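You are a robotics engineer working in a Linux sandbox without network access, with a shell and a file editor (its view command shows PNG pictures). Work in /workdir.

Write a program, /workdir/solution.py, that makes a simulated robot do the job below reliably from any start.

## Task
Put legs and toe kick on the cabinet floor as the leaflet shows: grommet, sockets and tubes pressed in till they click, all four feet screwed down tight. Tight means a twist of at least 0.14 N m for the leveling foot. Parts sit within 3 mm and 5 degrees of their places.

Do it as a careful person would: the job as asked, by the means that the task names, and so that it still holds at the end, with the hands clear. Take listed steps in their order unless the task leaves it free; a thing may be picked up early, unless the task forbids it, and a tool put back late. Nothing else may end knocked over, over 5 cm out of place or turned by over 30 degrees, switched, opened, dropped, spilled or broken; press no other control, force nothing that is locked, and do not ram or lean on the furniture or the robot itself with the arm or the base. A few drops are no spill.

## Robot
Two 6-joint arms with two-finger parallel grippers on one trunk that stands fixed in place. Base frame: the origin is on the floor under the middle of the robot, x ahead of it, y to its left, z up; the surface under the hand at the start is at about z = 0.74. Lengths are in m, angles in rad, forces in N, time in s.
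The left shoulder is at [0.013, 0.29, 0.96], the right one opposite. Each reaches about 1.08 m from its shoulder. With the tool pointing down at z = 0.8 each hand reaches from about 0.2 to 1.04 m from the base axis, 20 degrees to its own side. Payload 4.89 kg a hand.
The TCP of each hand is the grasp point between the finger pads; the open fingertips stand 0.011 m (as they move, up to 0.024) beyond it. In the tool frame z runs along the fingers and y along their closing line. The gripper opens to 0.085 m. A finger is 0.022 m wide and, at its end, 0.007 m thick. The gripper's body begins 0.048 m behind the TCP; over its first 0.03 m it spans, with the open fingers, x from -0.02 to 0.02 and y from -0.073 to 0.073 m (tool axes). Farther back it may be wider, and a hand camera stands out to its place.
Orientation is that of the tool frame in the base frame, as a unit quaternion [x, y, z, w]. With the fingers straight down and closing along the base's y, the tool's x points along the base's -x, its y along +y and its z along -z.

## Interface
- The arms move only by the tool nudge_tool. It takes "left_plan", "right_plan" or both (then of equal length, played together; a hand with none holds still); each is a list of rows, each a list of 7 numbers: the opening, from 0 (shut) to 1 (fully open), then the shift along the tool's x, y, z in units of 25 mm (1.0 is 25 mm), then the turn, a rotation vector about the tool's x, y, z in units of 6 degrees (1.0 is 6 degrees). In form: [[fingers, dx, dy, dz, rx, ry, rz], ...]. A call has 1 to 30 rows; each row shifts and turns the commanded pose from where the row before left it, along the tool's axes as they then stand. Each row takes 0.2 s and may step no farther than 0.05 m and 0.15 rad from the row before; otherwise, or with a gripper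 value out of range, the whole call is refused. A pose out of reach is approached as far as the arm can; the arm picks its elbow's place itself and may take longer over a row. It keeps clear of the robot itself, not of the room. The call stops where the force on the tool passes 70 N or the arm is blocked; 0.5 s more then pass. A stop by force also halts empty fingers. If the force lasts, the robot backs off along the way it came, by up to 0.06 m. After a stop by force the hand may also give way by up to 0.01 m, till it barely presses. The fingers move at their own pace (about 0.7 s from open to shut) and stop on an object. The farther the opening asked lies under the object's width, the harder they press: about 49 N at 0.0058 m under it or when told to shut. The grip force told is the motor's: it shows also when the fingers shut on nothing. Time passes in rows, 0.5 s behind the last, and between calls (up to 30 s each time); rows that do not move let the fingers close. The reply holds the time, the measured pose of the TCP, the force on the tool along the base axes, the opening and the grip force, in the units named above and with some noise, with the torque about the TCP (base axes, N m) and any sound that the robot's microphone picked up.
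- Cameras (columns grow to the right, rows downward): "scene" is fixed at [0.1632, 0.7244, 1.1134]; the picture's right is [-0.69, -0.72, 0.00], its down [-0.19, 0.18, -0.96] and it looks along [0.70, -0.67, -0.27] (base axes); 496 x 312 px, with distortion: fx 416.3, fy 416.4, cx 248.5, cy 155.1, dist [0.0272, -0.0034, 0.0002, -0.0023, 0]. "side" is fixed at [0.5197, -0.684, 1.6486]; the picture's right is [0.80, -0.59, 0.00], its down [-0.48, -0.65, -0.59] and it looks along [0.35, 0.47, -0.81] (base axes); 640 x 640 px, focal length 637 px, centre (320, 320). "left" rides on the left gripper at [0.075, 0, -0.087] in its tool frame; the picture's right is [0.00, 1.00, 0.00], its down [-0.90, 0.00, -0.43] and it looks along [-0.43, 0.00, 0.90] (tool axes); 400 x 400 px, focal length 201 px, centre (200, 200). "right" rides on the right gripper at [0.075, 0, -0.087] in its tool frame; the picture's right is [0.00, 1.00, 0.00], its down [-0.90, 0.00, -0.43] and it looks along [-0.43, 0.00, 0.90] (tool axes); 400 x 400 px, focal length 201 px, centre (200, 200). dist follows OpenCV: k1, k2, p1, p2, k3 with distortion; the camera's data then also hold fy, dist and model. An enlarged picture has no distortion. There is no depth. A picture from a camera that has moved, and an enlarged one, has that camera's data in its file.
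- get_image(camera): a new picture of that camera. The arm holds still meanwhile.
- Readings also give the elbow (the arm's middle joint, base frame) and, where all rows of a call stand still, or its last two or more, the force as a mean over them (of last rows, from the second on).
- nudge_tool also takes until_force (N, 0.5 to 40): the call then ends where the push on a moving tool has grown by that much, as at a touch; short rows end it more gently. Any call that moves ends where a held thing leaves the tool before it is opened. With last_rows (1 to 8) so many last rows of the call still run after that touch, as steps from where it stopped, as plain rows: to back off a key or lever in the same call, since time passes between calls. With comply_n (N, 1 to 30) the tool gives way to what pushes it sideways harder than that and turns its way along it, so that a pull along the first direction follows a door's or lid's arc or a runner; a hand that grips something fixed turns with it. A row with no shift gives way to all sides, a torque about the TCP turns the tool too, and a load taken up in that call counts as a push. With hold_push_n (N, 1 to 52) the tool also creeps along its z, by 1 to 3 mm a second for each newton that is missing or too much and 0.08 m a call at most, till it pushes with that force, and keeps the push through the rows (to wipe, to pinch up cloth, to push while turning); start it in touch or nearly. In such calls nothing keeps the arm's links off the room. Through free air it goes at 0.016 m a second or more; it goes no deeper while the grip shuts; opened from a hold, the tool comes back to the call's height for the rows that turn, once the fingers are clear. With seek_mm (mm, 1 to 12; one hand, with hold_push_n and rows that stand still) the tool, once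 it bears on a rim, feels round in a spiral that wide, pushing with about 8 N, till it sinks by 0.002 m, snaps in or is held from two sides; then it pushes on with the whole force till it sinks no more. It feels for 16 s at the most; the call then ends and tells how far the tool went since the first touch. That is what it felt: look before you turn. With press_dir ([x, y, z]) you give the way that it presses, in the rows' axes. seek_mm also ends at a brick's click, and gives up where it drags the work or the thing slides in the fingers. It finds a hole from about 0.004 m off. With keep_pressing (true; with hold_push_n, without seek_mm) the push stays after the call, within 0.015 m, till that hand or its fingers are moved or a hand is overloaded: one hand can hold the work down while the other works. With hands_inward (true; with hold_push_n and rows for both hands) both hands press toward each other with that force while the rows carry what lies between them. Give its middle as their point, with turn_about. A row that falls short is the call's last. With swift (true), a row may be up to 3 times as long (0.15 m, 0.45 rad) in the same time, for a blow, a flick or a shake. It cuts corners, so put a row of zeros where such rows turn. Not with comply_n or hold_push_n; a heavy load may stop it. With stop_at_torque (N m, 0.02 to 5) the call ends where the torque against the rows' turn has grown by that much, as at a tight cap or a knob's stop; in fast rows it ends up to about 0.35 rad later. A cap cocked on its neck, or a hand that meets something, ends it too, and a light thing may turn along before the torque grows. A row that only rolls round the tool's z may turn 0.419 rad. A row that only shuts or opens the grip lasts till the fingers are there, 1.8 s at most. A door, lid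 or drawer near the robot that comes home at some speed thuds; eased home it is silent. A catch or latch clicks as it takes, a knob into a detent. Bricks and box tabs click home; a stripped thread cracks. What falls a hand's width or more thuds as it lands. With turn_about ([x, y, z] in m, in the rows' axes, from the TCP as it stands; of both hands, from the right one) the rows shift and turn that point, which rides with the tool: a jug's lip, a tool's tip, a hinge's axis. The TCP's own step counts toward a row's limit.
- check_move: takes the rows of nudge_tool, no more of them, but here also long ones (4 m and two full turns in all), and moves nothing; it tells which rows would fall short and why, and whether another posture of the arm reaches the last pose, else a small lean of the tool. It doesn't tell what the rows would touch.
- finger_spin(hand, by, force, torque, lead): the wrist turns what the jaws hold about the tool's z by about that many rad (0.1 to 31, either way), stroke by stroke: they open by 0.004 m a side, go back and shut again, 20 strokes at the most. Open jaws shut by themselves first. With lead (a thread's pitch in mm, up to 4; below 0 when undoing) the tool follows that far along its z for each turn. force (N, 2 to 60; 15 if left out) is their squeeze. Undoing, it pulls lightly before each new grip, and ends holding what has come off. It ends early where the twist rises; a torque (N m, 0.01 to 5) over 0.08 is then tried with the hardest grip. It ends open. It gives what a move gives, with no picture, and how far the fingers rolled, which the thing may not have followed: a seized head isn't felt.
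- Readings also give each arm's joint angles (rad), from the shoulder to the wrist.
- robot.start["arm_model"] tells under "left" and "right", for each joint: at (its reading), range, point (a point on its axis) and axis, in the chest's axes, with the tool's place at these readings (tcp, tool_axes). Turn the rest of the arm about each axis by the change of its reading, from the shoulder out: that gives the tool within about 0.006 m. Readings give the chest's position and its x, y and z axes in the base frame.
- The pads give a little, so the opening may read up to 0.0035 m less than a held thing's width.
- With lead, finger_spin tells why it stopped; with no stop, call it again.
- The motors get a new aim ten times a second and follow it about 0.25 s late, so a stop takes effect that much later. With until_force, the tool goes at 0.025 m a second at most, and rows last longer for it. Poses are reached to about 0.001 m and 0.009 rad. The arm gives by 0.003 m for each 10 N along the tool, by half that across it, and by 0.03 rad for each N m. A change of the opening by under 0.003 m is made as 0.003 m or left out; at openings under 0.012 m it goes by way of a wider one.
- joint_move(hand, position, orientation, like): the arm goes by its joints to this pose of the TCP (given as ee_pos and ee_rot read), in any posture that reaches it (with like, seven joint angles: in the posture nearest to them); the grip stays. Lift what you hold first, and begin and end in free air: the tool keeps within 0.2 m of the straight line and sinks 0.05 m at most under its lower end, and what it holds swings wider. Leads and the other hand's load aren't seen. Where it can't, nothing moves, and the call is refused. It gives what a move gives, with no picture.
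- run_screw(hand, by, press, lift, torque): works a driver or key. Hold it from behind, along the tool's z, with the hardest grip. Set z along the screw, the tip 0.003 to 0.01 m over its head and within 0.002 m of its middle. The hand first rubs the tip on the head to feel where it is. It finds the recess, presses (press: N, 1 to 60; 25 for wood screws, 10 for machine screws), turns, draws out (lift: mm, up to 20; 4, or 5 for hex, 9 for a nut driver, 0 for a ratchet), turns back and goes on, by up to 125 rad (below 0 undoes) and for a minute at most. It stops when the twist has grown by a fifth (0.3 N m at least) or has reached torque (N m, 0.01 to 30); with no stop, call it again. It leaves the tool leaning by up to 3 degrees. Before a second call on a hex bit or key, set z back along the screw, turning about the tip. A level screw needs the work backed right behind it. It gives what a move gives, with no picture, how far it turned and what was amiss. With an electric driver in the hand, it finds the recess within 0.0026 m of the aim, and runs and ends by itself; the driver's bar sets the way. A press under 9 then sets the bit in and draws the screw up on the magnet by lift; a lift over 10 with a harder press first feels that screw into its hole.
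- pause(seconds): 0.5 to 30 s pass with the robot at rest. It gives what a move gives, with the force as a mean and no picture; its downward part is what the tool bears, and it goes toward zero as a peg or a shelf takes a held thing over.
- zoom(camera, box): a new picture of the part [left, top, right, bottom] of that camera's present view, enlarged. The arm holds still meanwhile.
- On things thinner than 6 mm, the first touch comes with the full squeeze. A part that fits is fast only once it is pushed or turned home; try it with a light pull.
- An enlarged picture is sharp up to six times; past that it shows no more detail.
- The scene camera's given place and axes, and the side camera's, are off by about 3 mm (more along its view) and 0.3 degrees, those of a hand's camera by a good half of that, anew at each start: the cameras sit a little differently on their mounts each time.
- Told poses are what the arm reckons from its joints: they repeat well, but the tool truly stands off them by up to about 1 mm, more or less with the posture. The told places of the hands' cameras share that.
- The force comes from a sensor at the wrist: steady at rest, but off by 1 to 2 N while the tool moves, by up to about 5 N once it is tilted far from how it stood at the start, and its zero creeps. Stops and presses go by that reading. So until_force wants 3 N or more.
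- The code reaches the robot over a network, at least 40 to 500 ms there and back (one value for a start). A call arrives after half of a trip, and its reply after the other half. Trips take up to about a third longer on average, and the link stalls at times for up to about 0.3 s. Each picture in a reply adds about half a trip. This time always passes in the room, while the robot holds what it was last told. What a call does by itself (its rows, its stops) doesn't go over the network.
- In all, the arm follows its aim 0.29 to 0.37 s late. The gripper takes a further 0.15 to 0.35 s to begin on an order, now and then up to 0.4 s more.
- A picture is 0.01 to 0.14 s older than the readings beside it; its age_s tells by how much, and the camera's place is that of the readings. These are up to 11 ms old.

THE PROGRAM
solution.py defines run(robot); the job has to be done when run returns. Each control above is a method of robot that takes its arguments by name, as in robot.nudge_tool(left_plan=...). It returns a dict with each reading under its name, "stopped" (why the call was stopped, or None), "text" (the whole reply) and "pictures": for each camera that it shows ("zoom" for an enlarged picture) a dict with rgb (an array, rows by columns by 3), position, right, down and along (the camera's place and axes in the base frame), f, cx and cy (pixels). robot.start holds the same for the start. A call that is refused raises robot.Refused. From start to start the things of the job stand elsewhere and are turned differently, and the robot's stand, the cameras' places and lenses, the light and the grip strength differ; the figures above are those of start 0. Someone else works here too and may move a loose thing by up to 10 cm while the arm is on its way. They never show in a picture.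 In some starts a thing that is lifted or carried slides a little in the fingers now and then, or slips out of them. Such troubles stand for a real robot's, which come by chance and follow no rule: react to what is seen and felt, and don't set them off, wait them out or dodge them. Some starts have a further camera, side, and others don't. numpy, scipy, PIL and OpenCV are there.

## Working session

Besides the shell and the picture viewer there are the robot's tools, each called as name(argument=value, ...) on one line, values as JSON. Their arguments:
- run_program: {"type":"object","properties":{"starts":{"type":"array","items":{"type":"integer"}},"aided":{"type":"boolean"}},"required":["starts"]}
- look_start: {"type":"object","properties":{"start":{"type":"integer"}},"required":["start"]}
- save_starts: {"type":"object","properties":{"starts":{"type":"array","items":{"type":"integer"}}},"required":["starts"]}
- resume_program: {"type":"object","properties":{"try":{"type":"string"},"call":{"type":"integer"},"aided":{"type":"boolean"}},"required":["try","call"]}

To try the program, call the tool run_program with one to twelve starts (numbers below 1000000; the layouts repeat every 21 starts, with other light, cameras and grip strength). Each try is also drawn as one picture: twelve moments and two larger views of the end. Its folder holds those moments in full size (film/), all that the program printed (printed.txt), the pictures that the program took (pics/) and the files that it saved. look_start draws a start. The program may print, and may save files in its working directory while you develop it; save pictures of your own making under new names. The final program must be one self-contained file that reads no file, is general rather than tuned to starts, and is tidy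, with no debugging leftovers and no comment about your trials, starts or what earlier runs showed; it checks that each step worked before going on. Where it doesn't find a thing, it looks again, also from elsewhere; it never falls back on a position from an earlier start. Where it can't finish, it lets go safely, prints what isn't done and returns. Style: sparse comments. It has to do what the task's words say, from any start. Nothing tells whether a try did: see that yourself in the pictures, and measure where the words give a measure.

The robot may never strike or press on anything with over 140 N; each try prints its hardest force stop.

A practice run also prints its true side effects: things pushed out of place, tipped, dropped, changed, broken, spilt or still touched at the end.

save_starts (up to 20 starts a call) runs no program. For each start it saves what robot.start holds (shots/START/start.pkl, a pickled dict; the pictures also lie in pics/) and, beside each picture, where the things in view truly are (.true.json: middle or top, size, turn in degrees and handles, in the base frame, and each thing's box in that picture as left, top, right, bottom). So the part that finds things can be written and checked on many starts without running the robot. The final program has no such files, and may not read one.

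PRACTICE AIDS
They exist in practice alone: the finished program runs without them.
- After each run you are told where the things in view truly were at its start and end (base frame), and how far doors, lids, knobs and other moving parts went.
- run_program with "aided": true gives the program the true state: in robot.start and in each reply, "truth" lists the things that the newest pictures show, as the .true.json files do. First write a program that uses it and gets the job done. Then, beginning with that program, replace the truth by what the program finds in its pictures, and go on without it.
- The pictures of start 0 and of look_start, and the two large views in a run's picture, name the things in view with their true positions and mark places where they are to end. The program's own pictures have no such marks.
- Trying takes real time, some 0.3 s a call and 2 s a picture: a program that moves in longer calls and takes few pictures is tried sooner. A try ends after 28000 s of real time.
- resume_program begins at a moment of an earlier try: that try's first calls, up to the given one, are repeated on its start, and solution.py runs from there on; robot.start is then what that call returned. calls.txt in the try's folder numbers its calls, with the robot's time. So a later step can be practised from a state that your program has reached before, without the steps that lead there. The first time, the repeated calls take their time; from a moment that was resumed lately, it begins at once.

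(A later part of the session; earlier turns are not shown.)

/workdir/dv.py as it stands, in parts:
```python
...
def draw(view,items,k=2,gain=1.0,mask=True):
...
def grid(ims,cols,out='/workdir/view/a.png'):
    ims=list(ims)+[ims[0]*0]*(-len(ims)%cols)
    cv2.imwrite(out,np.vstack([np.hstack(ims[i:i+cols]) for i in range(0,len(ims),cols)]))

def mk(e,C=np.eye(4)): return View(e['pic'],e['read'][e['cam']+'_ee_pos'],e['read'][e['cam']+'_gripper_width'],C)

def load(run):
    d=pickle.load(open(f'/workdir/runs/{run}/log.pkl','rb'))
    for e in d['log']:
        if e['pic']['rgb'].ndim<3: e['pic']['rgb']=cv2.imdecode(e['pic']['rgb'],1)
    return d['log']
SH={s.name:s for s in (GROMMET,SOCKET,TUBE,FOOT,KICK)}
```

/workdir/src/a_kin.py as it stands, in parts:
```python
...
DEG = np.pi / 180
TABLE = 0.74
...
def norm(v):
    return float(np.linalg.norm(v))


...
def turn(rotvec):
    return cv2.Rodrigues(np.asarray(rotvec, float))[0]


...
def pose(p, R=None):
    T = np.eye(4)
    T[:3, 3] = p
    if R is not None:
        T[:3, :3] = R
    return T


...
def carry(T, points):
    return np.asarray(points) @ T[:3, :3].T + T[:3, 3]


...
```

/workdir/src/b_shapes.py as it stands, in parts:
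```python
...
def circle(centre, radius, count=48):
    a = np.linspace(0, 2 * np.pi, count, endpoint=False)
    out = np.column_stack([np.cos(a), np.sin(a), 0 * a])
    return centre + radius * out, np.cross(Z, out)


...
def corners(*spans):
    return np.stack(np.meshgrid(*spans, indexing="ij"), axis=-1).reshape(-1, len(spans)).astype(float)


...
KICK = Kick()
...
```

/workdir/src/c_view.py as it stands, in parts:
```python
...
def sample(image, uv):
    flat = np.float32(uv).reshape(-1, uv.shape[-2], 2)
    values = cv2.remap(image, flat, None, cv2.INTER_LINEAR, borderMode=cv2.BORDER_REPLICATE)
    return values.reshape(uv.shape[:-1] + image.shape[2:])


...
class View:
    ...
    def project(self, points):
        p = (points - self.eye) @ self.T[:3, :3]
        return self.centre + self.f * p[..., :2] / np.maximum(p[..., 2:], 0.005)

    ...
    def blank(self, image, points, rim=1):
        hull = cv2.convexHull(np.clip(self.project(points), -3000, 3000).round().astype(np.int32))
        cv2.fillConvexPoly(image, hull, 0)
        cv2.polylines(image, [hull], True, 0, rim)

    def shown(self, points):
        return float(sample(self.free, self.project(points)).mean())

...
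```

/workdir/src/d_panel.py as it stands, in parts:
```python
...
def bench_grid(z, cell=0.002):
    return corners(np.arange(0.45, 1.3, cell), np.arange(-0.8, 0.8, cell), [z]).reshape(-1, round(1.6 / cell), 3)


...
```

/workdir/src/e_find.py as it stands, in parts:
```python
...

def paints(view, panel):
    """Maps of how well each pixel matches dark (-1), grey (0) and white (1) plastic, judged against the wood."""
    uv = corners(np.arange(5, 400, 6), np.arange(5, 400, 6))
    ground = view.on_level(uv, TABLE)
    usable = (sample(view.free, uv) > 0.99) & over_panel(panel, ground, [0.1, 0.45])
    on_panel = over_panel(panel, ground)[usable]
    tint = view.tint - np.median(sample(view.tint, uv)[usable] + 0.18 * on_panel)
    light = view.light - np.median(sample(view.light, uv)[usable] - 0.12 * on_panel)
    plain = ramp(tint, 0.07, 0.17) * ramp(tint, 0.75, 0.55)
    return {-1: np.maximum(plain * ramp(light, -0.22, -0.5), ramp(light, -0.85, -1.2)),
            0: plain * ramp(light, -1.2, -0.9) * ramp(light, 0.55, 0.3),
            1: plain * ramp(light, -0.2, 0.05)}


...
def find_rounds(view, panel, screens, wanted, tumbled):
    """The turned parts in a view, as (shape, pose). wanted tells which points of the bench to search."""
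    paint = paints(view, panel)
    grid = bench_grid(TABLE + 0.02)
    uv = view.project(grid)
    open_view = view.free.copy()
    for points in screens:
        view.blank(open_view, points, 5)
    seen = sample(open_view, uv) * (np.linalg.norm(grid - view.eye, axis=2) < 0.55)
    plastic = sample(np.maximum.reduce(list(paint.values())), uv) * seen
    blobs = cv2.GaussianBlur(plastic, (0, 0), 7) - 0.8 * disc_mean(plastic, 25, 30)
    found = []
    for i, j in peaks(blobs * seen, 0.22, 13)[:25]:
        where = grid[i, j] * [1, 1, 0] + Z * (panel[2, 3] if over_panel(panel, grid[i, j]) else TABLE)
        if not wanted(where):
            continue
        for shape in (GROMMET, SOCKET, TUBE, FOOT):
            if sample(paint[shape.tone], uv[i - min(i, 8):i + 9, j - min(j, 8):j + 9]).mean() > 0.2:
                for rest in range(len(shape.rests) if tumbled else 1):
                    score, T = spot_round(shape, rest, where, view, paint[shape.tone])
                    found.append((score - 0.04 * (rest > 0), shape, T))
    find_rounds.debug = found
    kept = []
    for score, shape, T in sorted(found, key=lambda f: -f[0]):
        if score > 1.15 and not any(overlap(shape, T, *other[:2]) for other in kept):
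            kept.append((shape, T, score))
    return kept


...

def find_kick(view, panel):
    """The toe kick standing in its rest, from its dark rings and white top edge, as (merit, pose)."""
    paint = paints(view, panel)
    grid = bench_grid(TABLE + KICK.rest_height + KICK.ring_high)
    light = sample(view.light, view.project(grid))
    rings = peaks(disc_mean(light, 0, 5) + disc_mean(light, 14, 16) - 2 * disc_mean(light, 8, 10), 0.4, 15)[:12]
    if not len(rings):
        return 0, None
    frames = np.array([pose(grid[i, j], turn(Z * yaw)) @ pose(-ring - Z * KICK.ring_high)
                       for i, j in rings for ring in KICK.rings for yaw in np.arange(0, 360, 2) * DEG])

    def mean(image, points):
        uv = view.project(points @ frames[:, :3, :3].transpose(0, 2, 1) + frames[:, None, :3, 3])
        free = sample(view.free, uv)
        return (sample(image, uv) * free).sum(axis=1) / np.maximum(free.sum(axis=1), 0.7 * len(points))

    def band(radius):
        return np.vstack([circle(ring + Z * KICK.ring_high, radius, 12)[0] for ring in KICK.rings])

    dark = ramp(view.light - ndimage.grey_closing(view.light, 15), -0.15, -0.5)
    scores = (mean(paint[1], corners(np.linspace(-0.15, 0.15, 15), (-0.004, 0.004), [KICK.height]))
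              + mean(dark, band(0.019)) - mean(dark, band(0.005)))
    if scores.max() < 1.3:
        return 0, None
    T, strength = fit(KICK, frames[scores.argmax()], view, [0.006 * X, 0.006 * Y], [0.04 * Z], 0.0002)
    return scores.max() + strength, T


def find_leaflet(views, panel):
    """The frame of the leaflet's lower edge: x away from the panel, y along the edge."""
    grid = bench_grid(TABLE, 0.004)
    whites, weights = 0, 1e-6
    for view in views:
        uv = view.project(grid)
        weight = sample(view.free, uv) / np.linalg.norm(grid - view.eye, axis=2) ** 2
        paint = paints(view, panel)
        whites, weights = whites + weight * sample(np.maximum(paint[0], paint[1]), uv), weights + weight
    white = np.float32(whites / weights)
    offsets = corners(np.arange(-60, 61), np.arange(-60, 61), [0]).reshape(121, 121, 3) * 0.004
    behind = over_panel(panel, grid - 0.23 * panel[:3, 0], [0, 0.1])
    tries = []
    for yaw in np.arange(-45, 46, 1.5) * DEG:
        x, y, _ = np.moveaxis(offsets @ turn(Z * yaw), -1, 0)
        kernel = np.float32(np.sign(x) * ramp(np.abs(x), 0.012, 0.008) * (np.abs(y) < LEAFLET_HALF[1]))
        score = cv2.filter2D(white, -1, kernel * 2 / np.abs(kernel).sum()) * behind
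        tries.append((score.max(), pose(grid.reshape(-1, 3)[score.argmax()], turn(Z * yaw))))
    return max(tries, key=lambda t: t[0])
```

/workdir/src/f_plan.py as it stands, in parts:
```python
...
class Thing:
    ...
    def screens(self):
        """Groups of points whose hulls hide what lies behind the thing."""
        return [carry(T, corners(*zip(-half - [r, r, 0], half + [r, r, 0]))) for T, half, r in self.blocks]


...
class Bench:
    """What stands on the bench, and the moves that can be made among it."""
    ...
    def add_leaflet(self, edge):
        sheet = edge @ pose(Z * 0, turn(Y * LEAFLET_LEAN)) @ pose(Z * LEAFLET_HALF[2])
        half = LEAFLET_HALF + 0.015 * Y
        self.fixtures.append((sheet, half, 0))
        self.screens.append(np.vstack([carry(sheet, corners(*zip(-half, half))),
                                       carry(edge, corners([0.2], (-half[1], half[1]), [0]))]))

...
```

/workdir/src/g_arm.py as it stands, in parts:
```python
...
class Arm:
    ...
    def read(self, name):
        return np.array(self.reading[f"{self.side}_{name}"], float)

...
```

run_program(starts=[0,2,3,9], aided=true)

```text
start 0: the program ran to its end; ended at 1983 s after 1087 calls; force stops 0; side effects: none; picture: runs/011_start0/film.png
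truly, at the start (base frame, m): toe kick board middle [0.805, 0.221, 0.785], turned 0.0 degrees; pipe grommet middle [0.695, -0.471, 0.751], turned 176.0 degrees; leg socket middle [0.644, -0.297, 0.759], turned -22.0 degrees; leg socket middle [1.062, -0.386, 0.759], turned 106.0 degrees; leg socket middle [0.802, -0.317, 0.759], turned 146.0 degrees; leg socket middle [0.811, -0.46, 0.759], turned 140.0 degrees; leg tube middle [1.019, -0.507, 0.755], turned 105.0 degrees; leg tube middle [0.717, -0.356, 0.755], turned -83.0 degrees; leg tube middle [0.911, -0.456, 0.755], turned -147.0 degrees; leg tube middle [0.912, -0.318, 0.755], turned 87.0 degrees; leveling foot middle [0.875, 0.453, 0.758], turned -41.0 degrees; leveling foot middle [0.652, 0.103, 0.758], turned -12.0 degrees; leveling foot middle [0.846, 0.313, 0.758], turned 47.0 degrees; leveling foot middle [0.746, 0.402, 0.758], turned -103.0 degrees; slotted rest middle [0.805, 0.195, 0.754], turned 0.0 degrees; cabinet floor panel middle [0.825, -0.05, 0.749], turned -90.0 degrees
truly, at the end (base frame, m): toe kick board middle [0.755, -0.049, 0.795], turned -90.0 degrees; pipe grommet middle [0.835, -0.05, 0.757], turned -137.0 degrees; leg socket middle [0.899, 0.065, 0.766], turned 8.0 degrees; leg socket middle [0.77, -0.165, 0.766], turned 116.0 degrees; leg socket middle [0.9, -0.165, 0.766], turned 155.0 degrees; leg socket middle [0.769, 0.065, 0.766], turned 176.0 degrees; leg tube middle [0.769, 0.065, 0.807], turned -142.0 degrees; leg tube middle [0.899, 0.065, 0.807], turned -160.0 degrees; leg tube middle [0.9, -0.165, 0.807], turned -171.0 degrees; leg tube middle [0.77, -0.165, 0.807], turned 160.0 degrees; leveling foot middle [0.769, 0.065, 0.848], turned -71.0 degrees; leveling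 foot middle [0.9, -0.165, 0.848], turned -3.0 degrees; leveling foot middle [0.77, -0.165, 0.848], turned 17.0 degrees; leveling foot middle [0.899, 0.065, 0.848], turned -123.0 degrees
Looking again: the tube slipped out of the fingers.
left to do 0 time 1982.7 cpu 75

start 2: the program ran to its end; ended at 1577 s after 787 calls; force stops 0; side effects: none; picture: runs/011_start2/film.png
truly, at the start (base frame, m): toe kick board middle [0.903, 0.248, 0.785], turned -2.0 degrees; pipe grommet middle [1.064, -0.345, 0.751], turned 81.0 degrees; leg socket middle [0.98, -0.257, 0.759], turned 179.0 degrees; leg socket middle [0.702, -0.019, 0.759], turned 32.0 degrees; leg socket middle [0.802, -0.248, 0.759], turned 7.0 degrees; leg socket middle [0.889, -0.267, 0.759], turned 162.0 degrees; leg tube middle [0.678, -0.122, 0.755], turned 30.0 degrees; leg tube middle [0.712, -0.229, 0.755], turned -48.0 degrees; leg tube middle [0.942, -0.417, 0.755], turned -32.0 degrees; leg tube middle [0.77, -0.476, 0.755], turned -122.0 degrees; leveling foot middle [0.702, 0.119, 0.758], turned -31.0 degrees; leveling foot middle [0.762, 0.365, 0.758], turned 140.0 degrees; leveling foot middle [0.757, 0.474, 0.758], turned 120.0 degrees; leveling foot middle [0.95, 0.409, 0.758], turned -65.0 degrees; slotted rest middle [0.902, 0.221, 0.754], turned -2.0 degrees; cabinet floor panel middle [0.875, 0.0, 0.749], turned -90.0 degrees
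truly, at the end (base frame, m): toe kick board middle [0.808, -0.001, 0.795], turned -90.0 degrees; pipe grommet middle [0.885, -0.001, 0.757], turned 100.0 degrees; leg socket middle [0.82, -0.116, 0.766], turned -174.0 degrees; leg socket middle [0.95, 0.114, 0.766], turned 41.0 degrees; leg socket middle [0.82, 0.114, 0.766], turned 32.0 degrees; leg socket middle [0.95, -0.116, 0.766], turned 165.0 degrees; leg tube middle [0.95, 0.114, 0.807], turned -150.0 degrees; leg tube middle [0.95, -0.116, 0.807], turned -170.0 degrees; leg tube middle [0.82, -0.116, 0.807], turned -159.0 degrees; leg tube middle [0.82, 0.114, 0.807], turned -150.0 degrees; leveling foot middle [0.95, -0.116, 0.848], turned -52.0 degrees; leveling foot middle [0.82, 0.114, 0.848], turned 121.0 degrees; leveling foot middle [0.82, -0.116, 0.848], turned 71.0 degrees; leveling foot middle [0.95, 0.114, 0.848], turned -85.0 degrees
left to do 0 time 1577.1 cpu 65

start 3: the program ran to its end; ended at 903 s after 432 calls; force stops 0; side effects: none; picture: runs/011_start3/film.png
truly, at the start (base frame, m): toe kick board middle [0.866, 0.195, 0.785], turned -5.0 degrees; pipe grommet middle [0.982, -0.49, 0.751], turned 33.0 degrees; leg socket middle [0.72, -0.316, 0.759], turned -121.0 degrees; leg socket middle [0.705, -0.16, 0.759], turned -99.0 degrees; leg socket middle [0.913, -0.263, 0.759], turned 78.0 degrees; leg socket middle [0.819, -0.289, 0.759], turned 43.0 degrees; leg tube middle [0.772, -0.451, 0.755], turned -172.0 degrees; leg tube middle [0.926, -0.36, 0.755], turned -80.0 degrees; leg tube middle [0.834, -0.577, 0.755], turned -52.0 degrees; leg tube middle [0.848, -0.385, 0.755], turned 39.0 degrees; leveling foot middle [0.736, 0.415, 0.758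], turned -147.0 degrees; leveling foot middle [0.778, 0.311, 0.758], turned 37.0 degrees; leveling foot middle [0.893, 0.301, 0.758], turned 34.0 degrees; leveling foot middle [1.064, 0.358, 0.758], turned -19.0 degrees; slotted rest middle [0.863, 0.168, 0.754], turned -5.0 degrees
truly, at the end (base frame, m): toe kick board middle [0.855, 0.128, 0.801], turned 9.0 degrees; pipe grommet middle [0.886, -0.051, 0.757], turned 63.0 degrees; leg socket middle [0.821, 0.064, 0.766], turned -100.0 degrees; leg socket middle [0.951, 0.064, 0.766], turned -80.0 degrees; leg socket middle [0.82, -0.166, 0.766], turned 47.0 degrees; leg socket middle [0.95, -0.166, 0.766], turned 52.0 degrees; leg tube middle [0.951, 0.064, 0.807], turned -120.0 degrees; leg tube middle [0.82, -0.166, 0.807], turned 177.0 degrees; leg tube middle [0.95, -0.166, 0.807], turned -160.0 degrees; leg tube middle [0.821, 0.064, 0.807], turned -149.0 degrees; leveling foot middle [0.736, 0.415, 0.758], turned -147.0 degrees; leveling foot middle [0.778, 0.311, 0.758], turned 37.0 degrees; leveling foot middle [0.893, 0.301, 0.758], turned 34.0 degrees; leveling foot middle [1.064, 0.358, 0.758], turned -19.0 degrees; cabinet floor panel middle [0.876, -0.051, 0.749], turned -90.0 degrees; slotted rest middle [0.863, 0.168, 0.754], turned -5.0 degrees
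Looking again: the toe kick slipped out of the fingers.
CRASH Trouble('no toe kick was found within reach')
left to do 5 time 902.4 cpu 186

start 9: the program ran to its end; ended at 1530 s after 792 calls; force stops 0; side effects: none; picture: runs/011_start9/film.png
truly, at the start (base frame, m): toe kick board middle [0.805, 0.321, 0.785], turned 0.0 degrees; pipe grommet middle [0.953, -0.269, 0.751], turned -119.0 degrees; leg socket middle [0.643, -0.089, 0.759], turned 39.0 degrees; leg socket middle [0.65, 0.035, 0.759], turned 40.0 degrees; leg socket middle [0.841, -0.315, 0.759], turned -113.0 degrees; leg socket middle [0.695, -0.396, 0.759], turned 128.0 degrees; leg tube middle [0.811, -0.388, 0.755], turned 175.0 degrees; leg tube middle [0.68, -0.285, 0.755], turned 154.0 degrees; leg tube middle [0.838, -0.174, 0.755], turned 45.0 degrees; leg tube middle [1.048, -0.43, 0.755], turned 156.0 degrees; leveling foot middle [0.915, 0.522, 0.758], turned 100.0 degrees; leveling foot middle [0.762, 0.43, 0.758], turned -124.0 degrees; leveling foot middle [0.881, 0.413, 0.758], turned 126.0 degrees; leveling foot middle [0.657, 0.51, 0.758], turned -115.0 degrees; slotted rest middle [0.805, 0.295, 0.754], turned 0.0 degrees
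truly, at the end (base frame, m): toe kick board middle [0.757, 0.048, 0.795], turned -90.0 degrees; pipe grommet middle [0.835, 0.049, 0.757], turned -93.0 degrees; leg socket middle [0.771, 0.164, 0.766], turned 49.0 degrees; leg socket middle [0.901, 0.164, 0.766], turned 50.0 degrees; leg socket middle [0.77, -0.066, 0.766], turned -90.0 degrees; leg socket middle [0.9, -0.066, 0.766], turned 148.0 degrees; leg tube middle [0.9, -0.066, 0.807], turned -80.0 degrees; leg tube middle [0.901, 0.164, 0.807], turned 80.0 degrees; leg tube middle [0.77, -0.066, 0.807], turned -170.0 degrees; leg tube middle [0.771, 0.164, 0.807], turned -70.0 degrees; leveling foot middle [0.77, -0.066, 0.848], turned 49.0 degrees; leveling foot middle [0.771, 0.164, 0.848], turned -144.0 degrees; leveling foot middle [0.901, 0.164, 0.848], turned 105.0 degrees; leveling foot middle [0.9, -0.066, 0.848], turned -165.0 degrees; slotted rest middle [0.805, 0.295, 0.754], turned 0.0 degrees
left to do 0 time 1530.3 cpu 80
```

```bash
cd /workdir && for s in 0 2 9; do grep -h "= screw\|!!" runs/011_start$s/trace.txt | cut -c1-150; grep -c "lower_in False" runs/011_start$s/trace.txt; grep "= insert" runs/011_start$s/trace.txt | grep -o "clicked=." | cut -c9 | tr -d '\n'; echo; done; grep -n -m1 -A22 "SCREW" runs/011_start2/trace.txt | cut -c1-200; echo; grep -n -B12 -m1 "= screw" runs/011_start2/trace.txt | cut -c1-220; grep -n -B7 -m1 "!! Lost" runs/011_start3/trace.txt | cut -c1-200; grep -n -B5 -A12 -m1 "!! Lost" runs/011_start0/trace.txt | cut -c1-250
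```

```text
[ 489.0 #248]   !! Lost the tube slipped out of the fingers
[1165.6 #678] = screw (np.float64(3.5308576468426964), np.float64(0.33044505027624604))
[1482.6 #855] = screw (np.float64(3.1864070314866786), np.float64(0.3098794377221339))
[1715.0 #964] = screw (np.float64(3.0472702612131894), np.float64(0.5400167445733519))
[1946.3 #1072] = screw (np.float64(3.0503515696164127), np.float64(0.44982337004850736))
0
TTTTTTTTTFFFFF
[ 769.2 #377] = screw (np.float64(3.0016119284898224), np.float64(0.517888220706006))
[1039.1 #518] = screw (np.float64(3.0969436554391807), np.float64(0.30303818783927666))
[1263.4 #625] = screw (np.float64(3.0544374864739416), np.float64(0.47994754757213587))
[1540.3 #772] = screw (np.float64(3.120353207588012), np.float64(0.47003858569401624))
0
TTTTTTTTTFFFFF
[ 790.2 #395] = screw (np.float64(3.0514770800569684), np.float64(0.42998366692952134))
[1061.2 #549] = screw (np.float64(3.104081661746456), np.float64(0.4614515739914914))
[1271.2 #656] = screw (np.float64(3.0485752009041858), np.float64(0.478935521269459))
[1500.2 #778] = screw (np.float64(3.0771883317858344), np.float64(0.5300699880894322))
0
TTTTTTTTTFFFFF
395:[ 596.8 #300] SCREW 
396-[ 599.8 #301]   . l 9 o=74  [0.9399, 0.107, 0.9042] F [-0.3, -0.2, -1.2] M [0.09, -0.1, 0.01] w 0.0744 0.1  
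397-[ 602.0 #302]   . l 7 o=74 {'until_force': 7} [0.9487, 0.1139, 0.8745] F [-0.5, 0.1, -0.9] M [0.05, -0.11, -0.01] w 0.0744 0.0  
398-[ 603.8 #303]   . l 1 o=50  [0.9488, 0.1142, 0.8747] F [-0.3, 0.2, 1.6] M [0.09, -0.08, 0.03] w 0.0536 16.8  
399-[ 609.3 #305]   . l 18 o=50 {'stop_at_torque': 0.2} [0.9495, 0.1162, 0.8736] F [-0.7, 0.4, 2.2] M [-0.1, -0.04, 0.06] w 0.0536 17.0  
400-[ 610.7 #306]   . l 1 o=74  [0.9493, 0.1162, 0.8724] F [-0.6, 0.6, -0.6] M [-0.07, -0.08, 0.06] w 0.0744 0.1  
401-[ 614.7 #307]   . l 16 o=74  [0.9484, 0.1133, 0.872] F [-0.7, 0.3, -0.6] M [0.0, -0.11, -0.03] w 0.0744 0.1  
402-[ 616.3 #308]   . l 1 o=50  [0.9482, 0.1136, 0.8723] F [-1.1, 1.0, -0.9] M [-0.02, -0.12, -0.04] w 0.0536 20.0  
403-[ 622.4 #310]   . l 18 o=50 {'stop_at_torque': 0.2} [0.9493, 0.1166, 0.8713] F [-0.8, 2.1, -0.5] M [0.0, -0.01, 0.03] w 0.0536 20.8  
404-[ 623.8 #311]   . l 1 o=74  [0.9492, 0.1163, 0.8713] F [-0.2, 0.6, -0.5] M [-0.09, -0.04, 0.01] w 0.074 0.1  
405-[ 627.8 #312]   . l 16 o=74  [0.9477, 0.1121, 0.8719] F [-0.6, 0.2, -1.1] M [0.03, -0.13, -0.02] w 0.074 0.0  
406-[ 629.4 #313]   . l 1 o=50  [0.9475, 0.1124, 0.8718] F [-2.8, 0.2, 1.2] M [0.0, -0.03, 0.0] w 0.0536 16.2  
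407-[ 634.9 #315]   . l 18 o=50 {'stop_at_torque': 0.2} [0.9499, 0.1174, 0.8707] F [-0.1, 3.0, 1.0] M [-0.06, -0.01, 0.03] w 0.0536 16.5  
408-[ 637.0 #316]   . l 1 o=74  [0.9499, 0.1175, 0.8707] F [-0.2, 0.0, -1.0] M [-0.02, -0.04, 0.01] w 0.0744 0.1  
409-[ 640.9 #317]   . l 16 o=74  [0.9476, 0.1125, 0.8704] F [-0.4, -0.4, -0.6] M [0.1, -0.08, 0.01] w 0.0744 0.0  
410-[ 642.5 #318]   . l 1 o=50  [0.9475, 0.1122, 0.8702] F [-0.4, -0.3, -1.1] M [0.11, -0.1, -0.01] w 0.0536 17.2  
411-[ 648.1 #320]   . l 18 o=50 {'stop_at_torque': 0.2} [0.9499, 0.1168, 0.869] F [1.2, 5.3, 0.0] M [0.01, -0.02, 0.06] w 0.0536 16.6  
412-[ 649.9 #321]   . l 1 o=74  [0.9501, 0.117, 0.869] F [-0.5, 0.3, -0.6] M [-0.02, -0.09, 0.04] w 0.074 0.1  
413-[ 653.9 #322]   . l 16 o=74  [0.9478, 0.1118, 0.8682] F [-0.1, -0.5, -0.8] M [0.14, -0.05, 0.01] w 0.074 0.1  
414-[ 655.3 #323]   . l 1 o=50  [0.9479, 0.1116, 0.8686] F [0.4, -0.8, -0.3] M [0.11, -0.03, 0.0] w 0.0536 17.0  
415-[ 660.9 #325]   . l 18 o=50 {'stop_at_torque': 0.2} [0.9501, 0.1171, 0.8677] F [0.2, 3.1, -0.3] M [-0.01, -0.01, 0.04] w 0.0536 16.4  
416-[ 662.3 #326]   . l 1 o=74  [0.9499, 0.1158, 0.8686] F [-0.2, 0.6, -0.8] M [-0.1, -0.04, 0.02] w 0.074 0.0  
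417-[ 666.2 #327]   . l 16 o=74  [0.9481, 0.1131, 0.8689] F [0.1, -0.1, -1.0] M [0.09, -0.03, 0.02] w 0.074 0.0  

439-[ 744.2 #359]   . l 1 o=50  [0.9502, 0.1166, 0.8641] F [-0.5, 1.5, -1.1] M [-0.14, -0.03, 0.28] w 0.0536 19.8  
440-[ 745.8 #360]   . l 1 o=74  [0.9501, 0.1162, 0.8641] F [-0.3, 0.9, -0.8] M [-0.14, -0.04, 0.03] w 0.074 0.1  
441-[ 749.8 #361]   . l 16 o=74  [0.9469, 0.113, 0.8657] F [-0.2, -0.2, -0.8] M [0.09, -0.05, 0.01] w 0.074 0.2  
442-[ 751.4 #362]   . l 1 o=50  [0.9473, 0.1126, 0.8664] F [1.4, -2.3, 0.7] M [0.05, -0.06, 0.04] w 0.0536 15.8  
443-[ 753.7 #364]   . l 30 o=50 {'stop_at_torque': 0.2} [0.9476, 0.1124, 0.8664] F [-0.9, -0.2, -1.1] M [0.15, -0.13, -0.21] w 0.0536 16.8  stopped in row 3 (left hand): the torque grew by the amount asked; the commanded
444-[ 756.0 #366]   . l 1 o=50  [0.9477, 0.1123, 0.8664] F [-0.8, 0.1, -1.2] M [0.09, -0.1, -0.06] w 0.0536 16.0  
445-[ 758.2 #368]   . l 1 o=50  [0.9476, 0.1124, 0.8664] F [-0.5, 0.1, -1.6] M [0.06, -0.13, 0.1] w 0.0536 16.2  
446-[ 760.4 #370]   . l 1 o=50  [0.9475, 0.1124, 0.8664] F [-0.4, -0.2, -1.2] M [0.05, -0.14, 0.22] w 0.0536 16.4  
447-[ 762.5 #372]   . l 1 o=50  [0.9475, 0.1125, 0.8664] F [0.2, -0.3, -1.5] M [0.04, -0.13, 0.28] w 0.0536 15.9  
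448-[ 764.8 #374]   . l 1 o=50  [0.9474, 0.1125, 0.8664] F [1.3, -1.0, -1.3] M [0.04, -0.11, 0.52] w 0.0536 16.6  
449-[ 767.4 #376]   . l 1 o=74  [0.9473, 0.1126, 0.8663] F [0.0, -0.1, -1.1] M [0.07, -0.05, 0.0] w 0.0744 0.0  
450-[ 769.2 #377]   . l 5 o=74  [0.9335, 0.1015, 0.9163] F [-0.4, -0.2, -1.6] M [0.12, -0.11, 0.01] w 0.0744 0.1  
451:[ 769.2 #377] = screw (np.float64(3.0016119284898224), np.float64(0.517888220706006))
366-[ 539.5 #281] PICK_UP 
367-[ 541.2 #282]   . l 3 o=36  [0.8632, 0.1685, 0.8683] F [0.1, 0.0, 0.0] M [0.0, 0.02, -0.01] w 0.0367 0.0  
368-[ 544.0 #283]   . l 10 o=36 {'until_force': 7} [0.8633, 0.1687, 0.8188] F [0.3, -0.2, 0.6] M [0.02, 0.05, 0.0] w 0.0367 0.1  
369-[ 545.5 #284]   . l 1 o=0  [0.8633, 0.1688, 0.8189] F [0.3, 0.2, 0.7] M [-0.01, -0.17, 0.04] w 0.016 40.8  
370-[ 548.7 #286]   . l 6 o=0  [0.8635, 0.1689, 0.868] F [0.1, 0.0, -2.8] M [0.0, 0.02, -0.03] w 0.016 40.9  
371-[ 548.7 #286] INSERT 
372-[ 550.5 #287]   . l 21 o=0  [0.8622, 0.1633, 0.9438] F [-0.1, 0.2, 0.5] M [-0.01, -0.01, -0.02] w 0.0 32.6  stopped in row 6 (left hand): the held thing left the tool; the commanded pose is now th
373:[ 550.5 #287]   !! Lost the toe kick slipped out of the fingers
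316-[ 479.4 #243] PICK_UP 
317-[ 481.3 #244]   . r 3 o=50  [0.7999, -0.2752, 0.8182] F [0.1, 1.0, -0.2] M [-0.16, 0.03, 0.04] w 0.05 0.1  
318-[ 484.7 #245]   . r 13 o=50 {'until_force': 7} [0.7675, -0.2935, 0.7678] F [-0.4, 1.2, 0.0] M [-0.15, -0.05, 0.09] w 0.05 0.2  
319-[ 486.3 #246]   . r 1 o=0  [0.7676, -0.2935, 0.7679] F [-0.4, 0.7, 0.3] M [-0.11, -0.06, 0.06] w 0.0295 48.6  
320-[ 489.0 #248]   . r 6 o=0  [0.7677, -0.2937, 0.8092] F [-0.3, 0.7, 0.0] M [-0.11, -0.01, 0.02] w 0.0 39.3  stopped in row 6 (right hand): the held thing left the tool; the commanded pose is now the measured one
321:[ 489.0 #248]   !! Lost the tube slipped out of the fingers
322-[ 491.7 #249] BACK_OFF 
323-[ 494.0 #250]   . r 5 o=0 {'until_force': 15} [0.7859, -0.2828, 0.8386] F [-0.9, 0.4, 0.1] M [-0.07, -0.11, 0.03] w 0.0 39.5  
324-[ 494.0 #250] SEARCH 
325-[ 494.0 #250] = search toe kick [0.805 0.196 0.812] 0 | foot [0.746 0.403 0.758] 0 | foot [0.875 0.453 0.758] 0 | foot [0.847 0.314 0.758] 0 | foot [0.653 0.104 0.758] 0 | tube [1.188 0.613 0.755] 90
326-[ 494.0 #250] PLAN 
327-[ 494.0 #250] = plan None
328-[ 497.3 #251] . r 12 o=0  [0.5799, -0.5, 1.0297] F [0.7, -0.1, 0.2] M [0.01, 0.12, -0.01] w 0.0 39.3  
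329-[ 500.8 #252] . l 7 o=85  [0.7597, 0.4204, 1.0498] F [0.5, -0.4, 0.2] M [0.03, 0.09, 0.0] w 0.0853 0.1  
330-[ 502.0 #254] LOOK 28
331-[ 506.4 #255] . l 7 o=85  [0.9195, 0.3606, 1.0202] F [-1.7, -0.5, 0.2] M [0.07, -0.21, 0.02] w 0.0853 0.1  
332-[ 507.5 #257] LOOK 29
333-[ 511.8 #258] . l 8 o=85  [0.7793, 0.2004, 1.05] F [0.5, -0.5, 0.6] M [0.08, 0.09, -0.01] w 0.0853 0.0  
```

View /workdir/runs/011_start3/film.png

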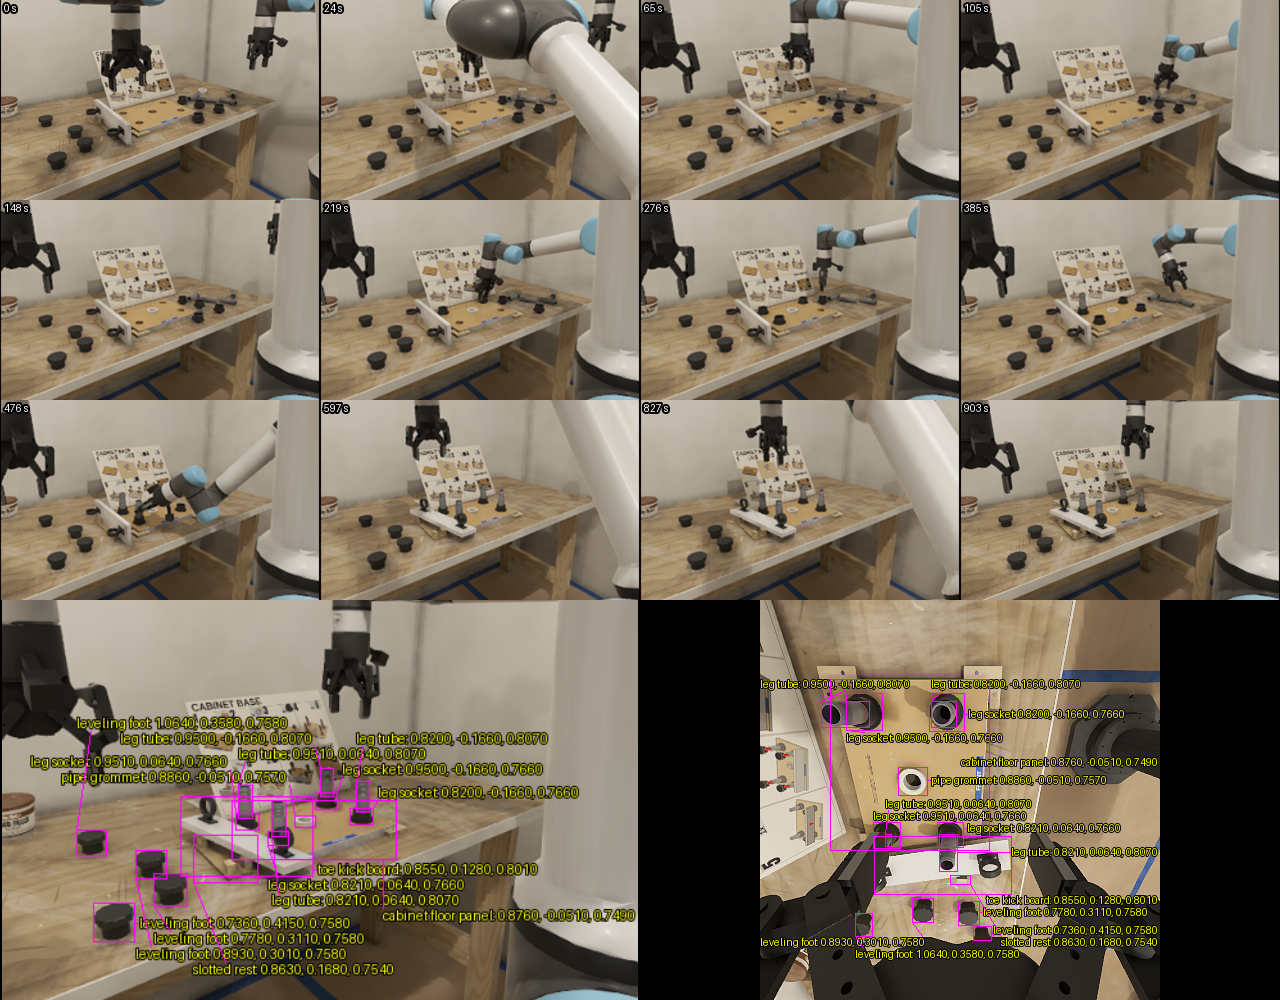

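```bash
cd /workdir && cat > t8.py <<'EOF'
from dv import *
ims=[]
for run,p in (('010_start0',(1.1867,0.6125)),('010_start3',(0.625,-0.085)),('010_start9',(0.5828,-0.4506))):
    L=load(run); panel=L[-1]['panel']
    for i,e in enumerate(L[:18]):
        C=[x['C'] for x in L if x['cam']==e['cam']][-1]; v=mk(e,C)
        f=find_rounds(v,panel,[],lambda w:norm(w[:2]-p)<0.04,False)
        if f:
            print(run,i,[(s.name,round(sc,2)) for s,T,sc in f]); uv=(v.project(f[0][1][:3,3])*2).astype(int).clip(200,600)
            ims.append(draw(v,[x[:2] for x in f],2)[uv[1]-200:uv[1]+200,uv[0]-200:uv[0]+200]); break
L=load('011_start3'); k=[i for i,e in enumerate(L) if e['n']>287]; print(k[0],len(L))
for i in k[:5]: ims.append(draw(mk(L[i],L[i]['C']),[],1,mask=False))
grid(ims,4)
print([t for t in L[k[0]]['truth'] if 'kick' in t['name'] or 'rest' in t['name']])
EOF
python3 t8.py
```

```text
010_start9 11 [('tube', np.float32(1.19))]
30 77
[{'name': 'toe kick board', 'centre': [0.855, 0.128, 0.801], 'size': [0.32, 0.068, 0.075], 'yaw': 9.0, 'tilt': 94, 'foot_top_z': [0.761, 0.841]}, {'name': 'slotted rest', 'centre': [0.863, 0.168, 0.754], 'size': [0.18, 0.06, 0.028], 'yaw': -5.0, 'tilt': 0, 'foot_top_z': [0.74, 0.768]}]
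```

View /workdir/view/a.png

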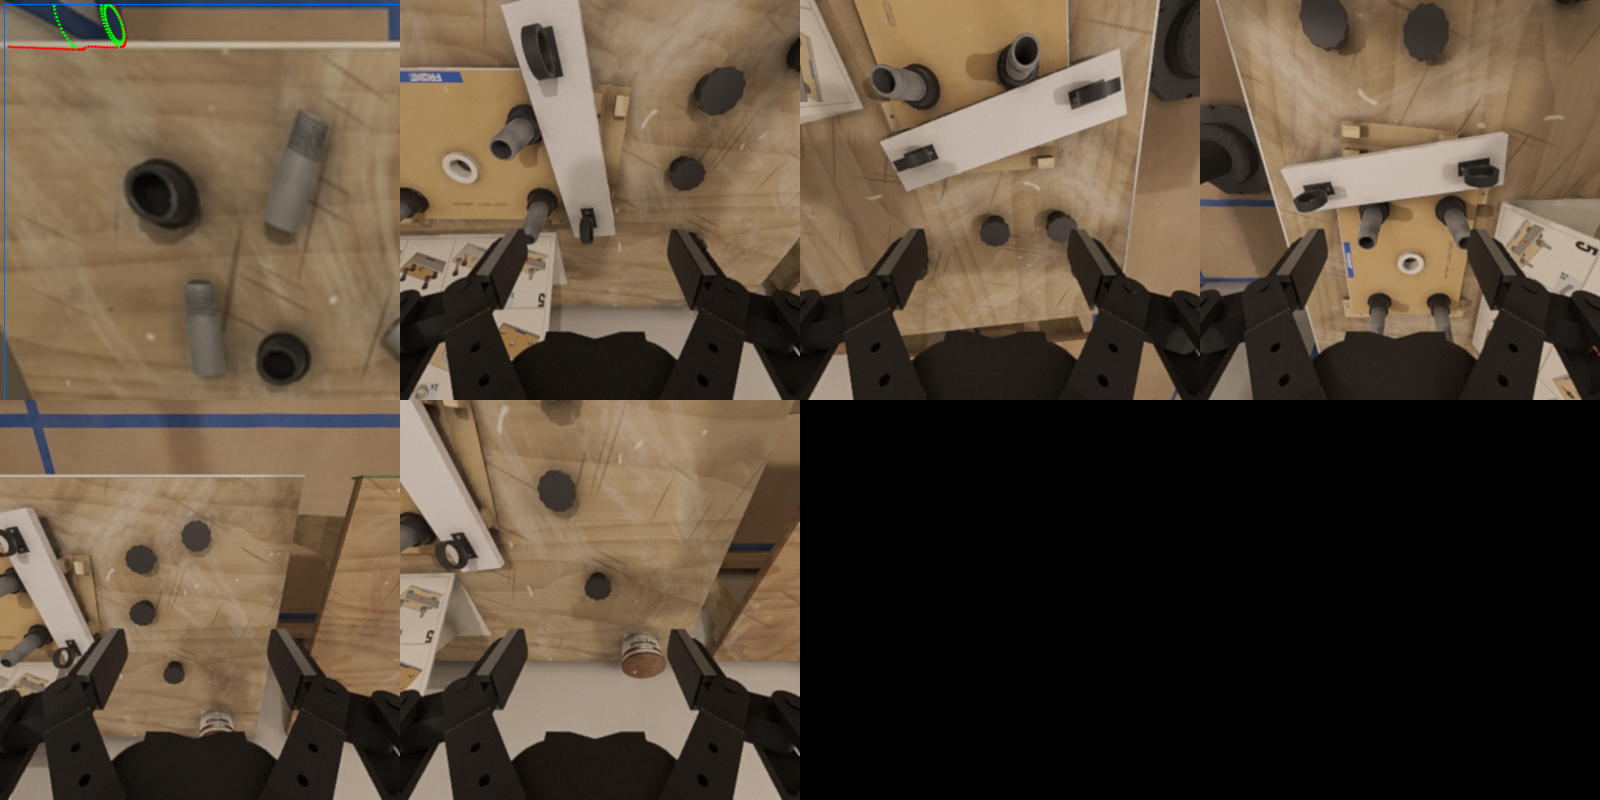

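```bash
cd /workdir && python3 - <<'EOF'
p='src/e_find.py'; s=open(p).read()
a=s.index('def find_kick'); b=s.index('def find_leaflet')
s=s[:a]+'''class Evidence:
    """One map for each of several views, to be read at points of the room; hidden pixels count for little."""

    def __init__(self, views, maps, screens):
        self.views, self.layers = views, []
        for view, image in zip(views, maps):
            seen = view.unscreened(screens)
            self.layers.append(cv2.GaussianBlur(np.dstack([image * seen, seen]), (0, 0), 1))

    def at(self, points):
        total = sum(sample(layer, view.project(points)) for view, layer in zip(self.views, self.layers))
        return (total[..., 0] + 0.1) / (total[..., 1] + 0.3)


def evolve(score, frames, rounds=24):
    """The best pose that random steps of shrinking size reach from the given ones, as (score, pose)."""
    rng = np.random.default_rng(0)
    for size in np.geomspace(1, 0.03, rounds):
        best = frames[np.argsort(-score(frames))[:30]]
        steps = np.tile(np.eye(4), (30 * 40, 1, 1))
        spread = size * rng.normal(size=(len(steps), 6)) * (rng.random((len(steps), 6)) < 0.6)
        steps[:, :3, 3] = 0.012 * spread[:, :3]
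        steps[:, :3, :3] = Rotation.from_rotvec(spread[:, 3:] * [0.35, 0.08, 0.08]).as_matrix()
        frames = np.vstack([best, np.repeat(best, 40, axis=0) @ steps])
    scores = score(frames)
    return float(scores.max()), frames[scores.argmax()]


def find_kick(views, panel, screens):
    """The toe kick in any attitude, from its pale board and dark rings in several views, as (score, pose)."""
    painted = [paints(view, panel) for view in views]
    pale = Evidence(views, [np.maximum(paint[1], 0.8 * paint[0]) for paint in painted], screens)
    dark = Evidence(views, [np.maximum(paint[-1], 0.4 * paint[1]) for paint in painted], screens)
    centre = Z * KICK.height / 2
    board = corners(np.linspace(-0.158, 0.158, 7), (-0.006, 0.006), (-0.0355, 0, 0.0355))
    beyond = corners((-0.167, 0.167), (-0.004, 0.004), (-0.03, 0, 0.03))
    rings = np.vstack([circle(ring, 0.019, 10)[0] for ring in KICK.rings])

    def score(frames):
        def mean(evidence, points):
            return evidence.at(points @ frames[:, :3, :3].transpose(0, 2, 1) + frames[:, None, :3, 3]).mean(axis=1)

        return mean(pale, board) - 0.2 * mean(pale, beyond) + 0.6 * mean(dark, rings)

    grid = np.vstack([bench_grid(TABLE + height, 0.008) for height in (0.01, 0.025, 0.04, 0.055, 0.07, 0.09)])
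    weights = np.float64(pale.at(grid)).ravel() ** 8
    rng = np.random.default_rng(0)
    frames = np.tile(np.eye(4), (30000, 1, 1))
    frames[:, :3, 3] = rng.choice(grid.reshape(-1, 3), len(frames), p=weights / weights.sum())
    angles = rng.uniform(-1, 1, (len(frames), 3)) * [np.pi / 2, 0.15, np.pi]
    frames[:, :3, :3] = Rotation.from_euler("ZYX", angles).as_matrix()
    best, T = evolve(score, frames)
    return best, (T if T[2, 2] > 0 else T @ pose(Z * 0, turn(Y * np.pi))) @ pose(-centre)


'''+s[b:]
s=s.replace('''    open_view = view.free.copy()
    for points in screens:
        view.blank(open_view, points, 5)
    seen = sample(open_view, uv)''','''    seen = sample(view.unscreened(screens), uv)''')
open(p,'w').write(s)
p='src/c_view.py'; s=open(p).read()
s=s.replace('''    def shown(self, points):''','''    def unscreened(self, screens):
        """A mask of the pixels that show neither the hand nor any of the screens."""
        mask = self.free.copy()
        for points in screens:
            self.blank(mask, points, 5)
        return mask

    def shown(self, points):''')
open(p,'w').write(s)
EOF
cat > t9.py <<'EOF'
from dv import *
import time,sys
def ctx(L,e):
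    B=Bench(e['panel'],[]); return B
for run in sys.argv[1:]:
    L=load(run); panel=L[-1]['panel']
    V=[mk(e,[x['C'] for x in L if x['cam']==e['cam']][-1]) for e in L[:18]]
    B=Bench(panel,[]); B.add_leaflet(find_leaflet(V,panel)[1])
    sets=[('ov',[V[i] for i in (0,1,2,9,10,11)]+V[3:9:2],B.screens,L[2])]
    if run=='011_start3':
        sc=B.screens+[p for n,T,f in L[30]['things'] if f for p in Thing(SH[n],T).screens]
        sets+=[(f'fall{k}',[mk(e,e['C']) for e in L[30:30+k]],sc,L[30]) for k in (2,3,5)]
        sets+=[('nokick',[mk(e,e['C']) for e in L[44:46]],sc,L[30])]
    for name,views,sc,e in sets:
        t0=time.time(); s,T=find_kick(views,panel,sc)
        t=[t for t in e['truth'] if 'kick' in t['name']][0]
        print(run,name,round(s,2),((carry(T,[0,0.026,0.0375])-t['centre'])*1e3).round(1),'yaw',round(np.arctan2(T[1,0],T[0,0])/DEG,1),t['yaw'],'tilt',round(np.arccos(T[2,2])/DEG,1),t['tilt'],'pitch',round(T[2,0]/DEG,1),round(time.time()-t0,1),'s')
EOF
python3 t9.py 011_start3 011_start0 011_start2 011_start9
```

```text
011_start3 ov 0.94 [489.1 131.8  43.2] yaw -109.8 -5.0 tilt 61.5 0 pitch 5.0 1.4 s
011_start3 fall2 1.28 [-0.6 -0.7  0.6] yaw -170.7 9.0 tilt 85.1 94 pitch -0.6 0.4 s
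011_start3 fall3 1.31 [ 0.1 -1.   0.2] yaw -170.6 9.0 tilt 84.6 94 pitch -0.6 0.5 s
011_start3 fall5 1.32 [-0.  -1.1  0.1] yaw -170.5 9.0 tilt 83.6 94 pitch -0.8 0.8 s
011_start3 nokick 0.91 [ 485.9 -911.6  -74.1] yaw -36.0 9.0 tilt 45.8 94 pitch -27.4 0.4 s
011_start0 ov 0.96 [474.4 143.2  73.4] yaw -108.7 0.0 tilt 61.1 0 pitch 4.1 1.4 s
011_start2 ov 0.95 [ 433.  -628.    45.9] yaw -107.3 -2.0 tilt 56.2 0 pitch 5.5 1.2 s
011_start9 ov 0.98 [455.7  39.9 111.4] yaw -87.1 0.0 tilt 16.6 0 pitch 0.5 1.4 s
```

```bash
cd /workdir && python3 - <<'EOF'
p='src/e_find.py'; s=open(p).read()
s=s.replace('''    weights = np.float64(pale.at(grid)).ravel() ** 8
''','''    weights = (np.float64(pale.at(grid)) ** 8 * within_range(grid)).ravel()
''')
s=s.replace('''        return mean(pale, board) - 0.2 * mean(pale, beyond) + 0.6 * mean(dark, rings)
''','''        likeness = mean(pale, board) - 0.2 * mean(pale, beyond) + 0.6 * mean(dark, rings)
        return likeness * within_range(frames[:, :3, 3])
''')
s=s.replace('''def paints(view, panel):''','''def within_range(points):
    """Whether points lie low over the bench and near enough for a hand to get there."""
    x, y, z = np.moveaxis(points, -1, 0)
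    return (np.hypot(x, np.abs(y) - 0.29) < 1.15) & (np.abs(z - TABLE - 0.06) < 0.06)


def paints(view, panel):''')
open(p,'w').write(s)
EOF
python3 t9.py 011_start3 011_start0 011_start2 011_start9
```

```text
011_start3 ov 0.85 [ 240.9 -838.1   96.3] yaw 149.0 -5.0 tilt 83.8 0 pitch 29.0 1.6 s
011_start3 fall2 1.27 [ -0.6  -1.7 -15.6] yaw -170.7 9.0 tilt 84.3 94 pitch 4.0 0.4 s
011_start3 fall3 1.31 [ 0.1 -0.9  0.3] yaw -170.6 9.0 tilt 84.4 94 pitch -0.5 0.5 s
011_start3 fall5 1.32 [ 0.  -1.1  0.2] yaw -170.6 9.0 tilt 83.4 94 pitch -0.8 0.9 s
011_start3 nokick 0.85 [ 245.2 -771.1   74.2] yaw 150.8 9.0 tilt 52.5 94 pitch 30.3 0.4 s
011_start0 ov 0.88 [ 305.1 -850.7   97. ] yaw 145.7 0.0 tilt 82.1 0 pitch 28.5 1.4 s
011_start2 ov 0.89 [ 197.1 -904.3   98.4] yaw 133.0 -2.0 tilt 89.1 0 pitch 24.5 1.5 s
011_start9 ov 0.84 [ 290.2 -984.8   39.1] yaw -48.5 0.0 tilt 38.3 0 pitch -12.6 1.5 s
```

```bash
cd /workdir && cat > t10.py <<'EOF'
from dv import *
ims=[]
for run in ('011_start0','011_start2'):
    L=load(run); panel=L[-1]['panel']
    V=[mk(e,[x['C'] for x in L if x['cam']==e['cam']][-1]) for e in L[:18]]
    for i in (0,2,3,11):
        p=paints(V[i],panel)
        ims.append(np.vstack([V[i].rgb[:300,:,::-1].astype(np.uint8),(np.dstack([p[-1],p[0],p[1]])*255*V[i].free[...,None]).astype(np.uint8)[:300]]))
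grid(ims,4)
EOF
python3 t10.py
```

```text
(no output)
```

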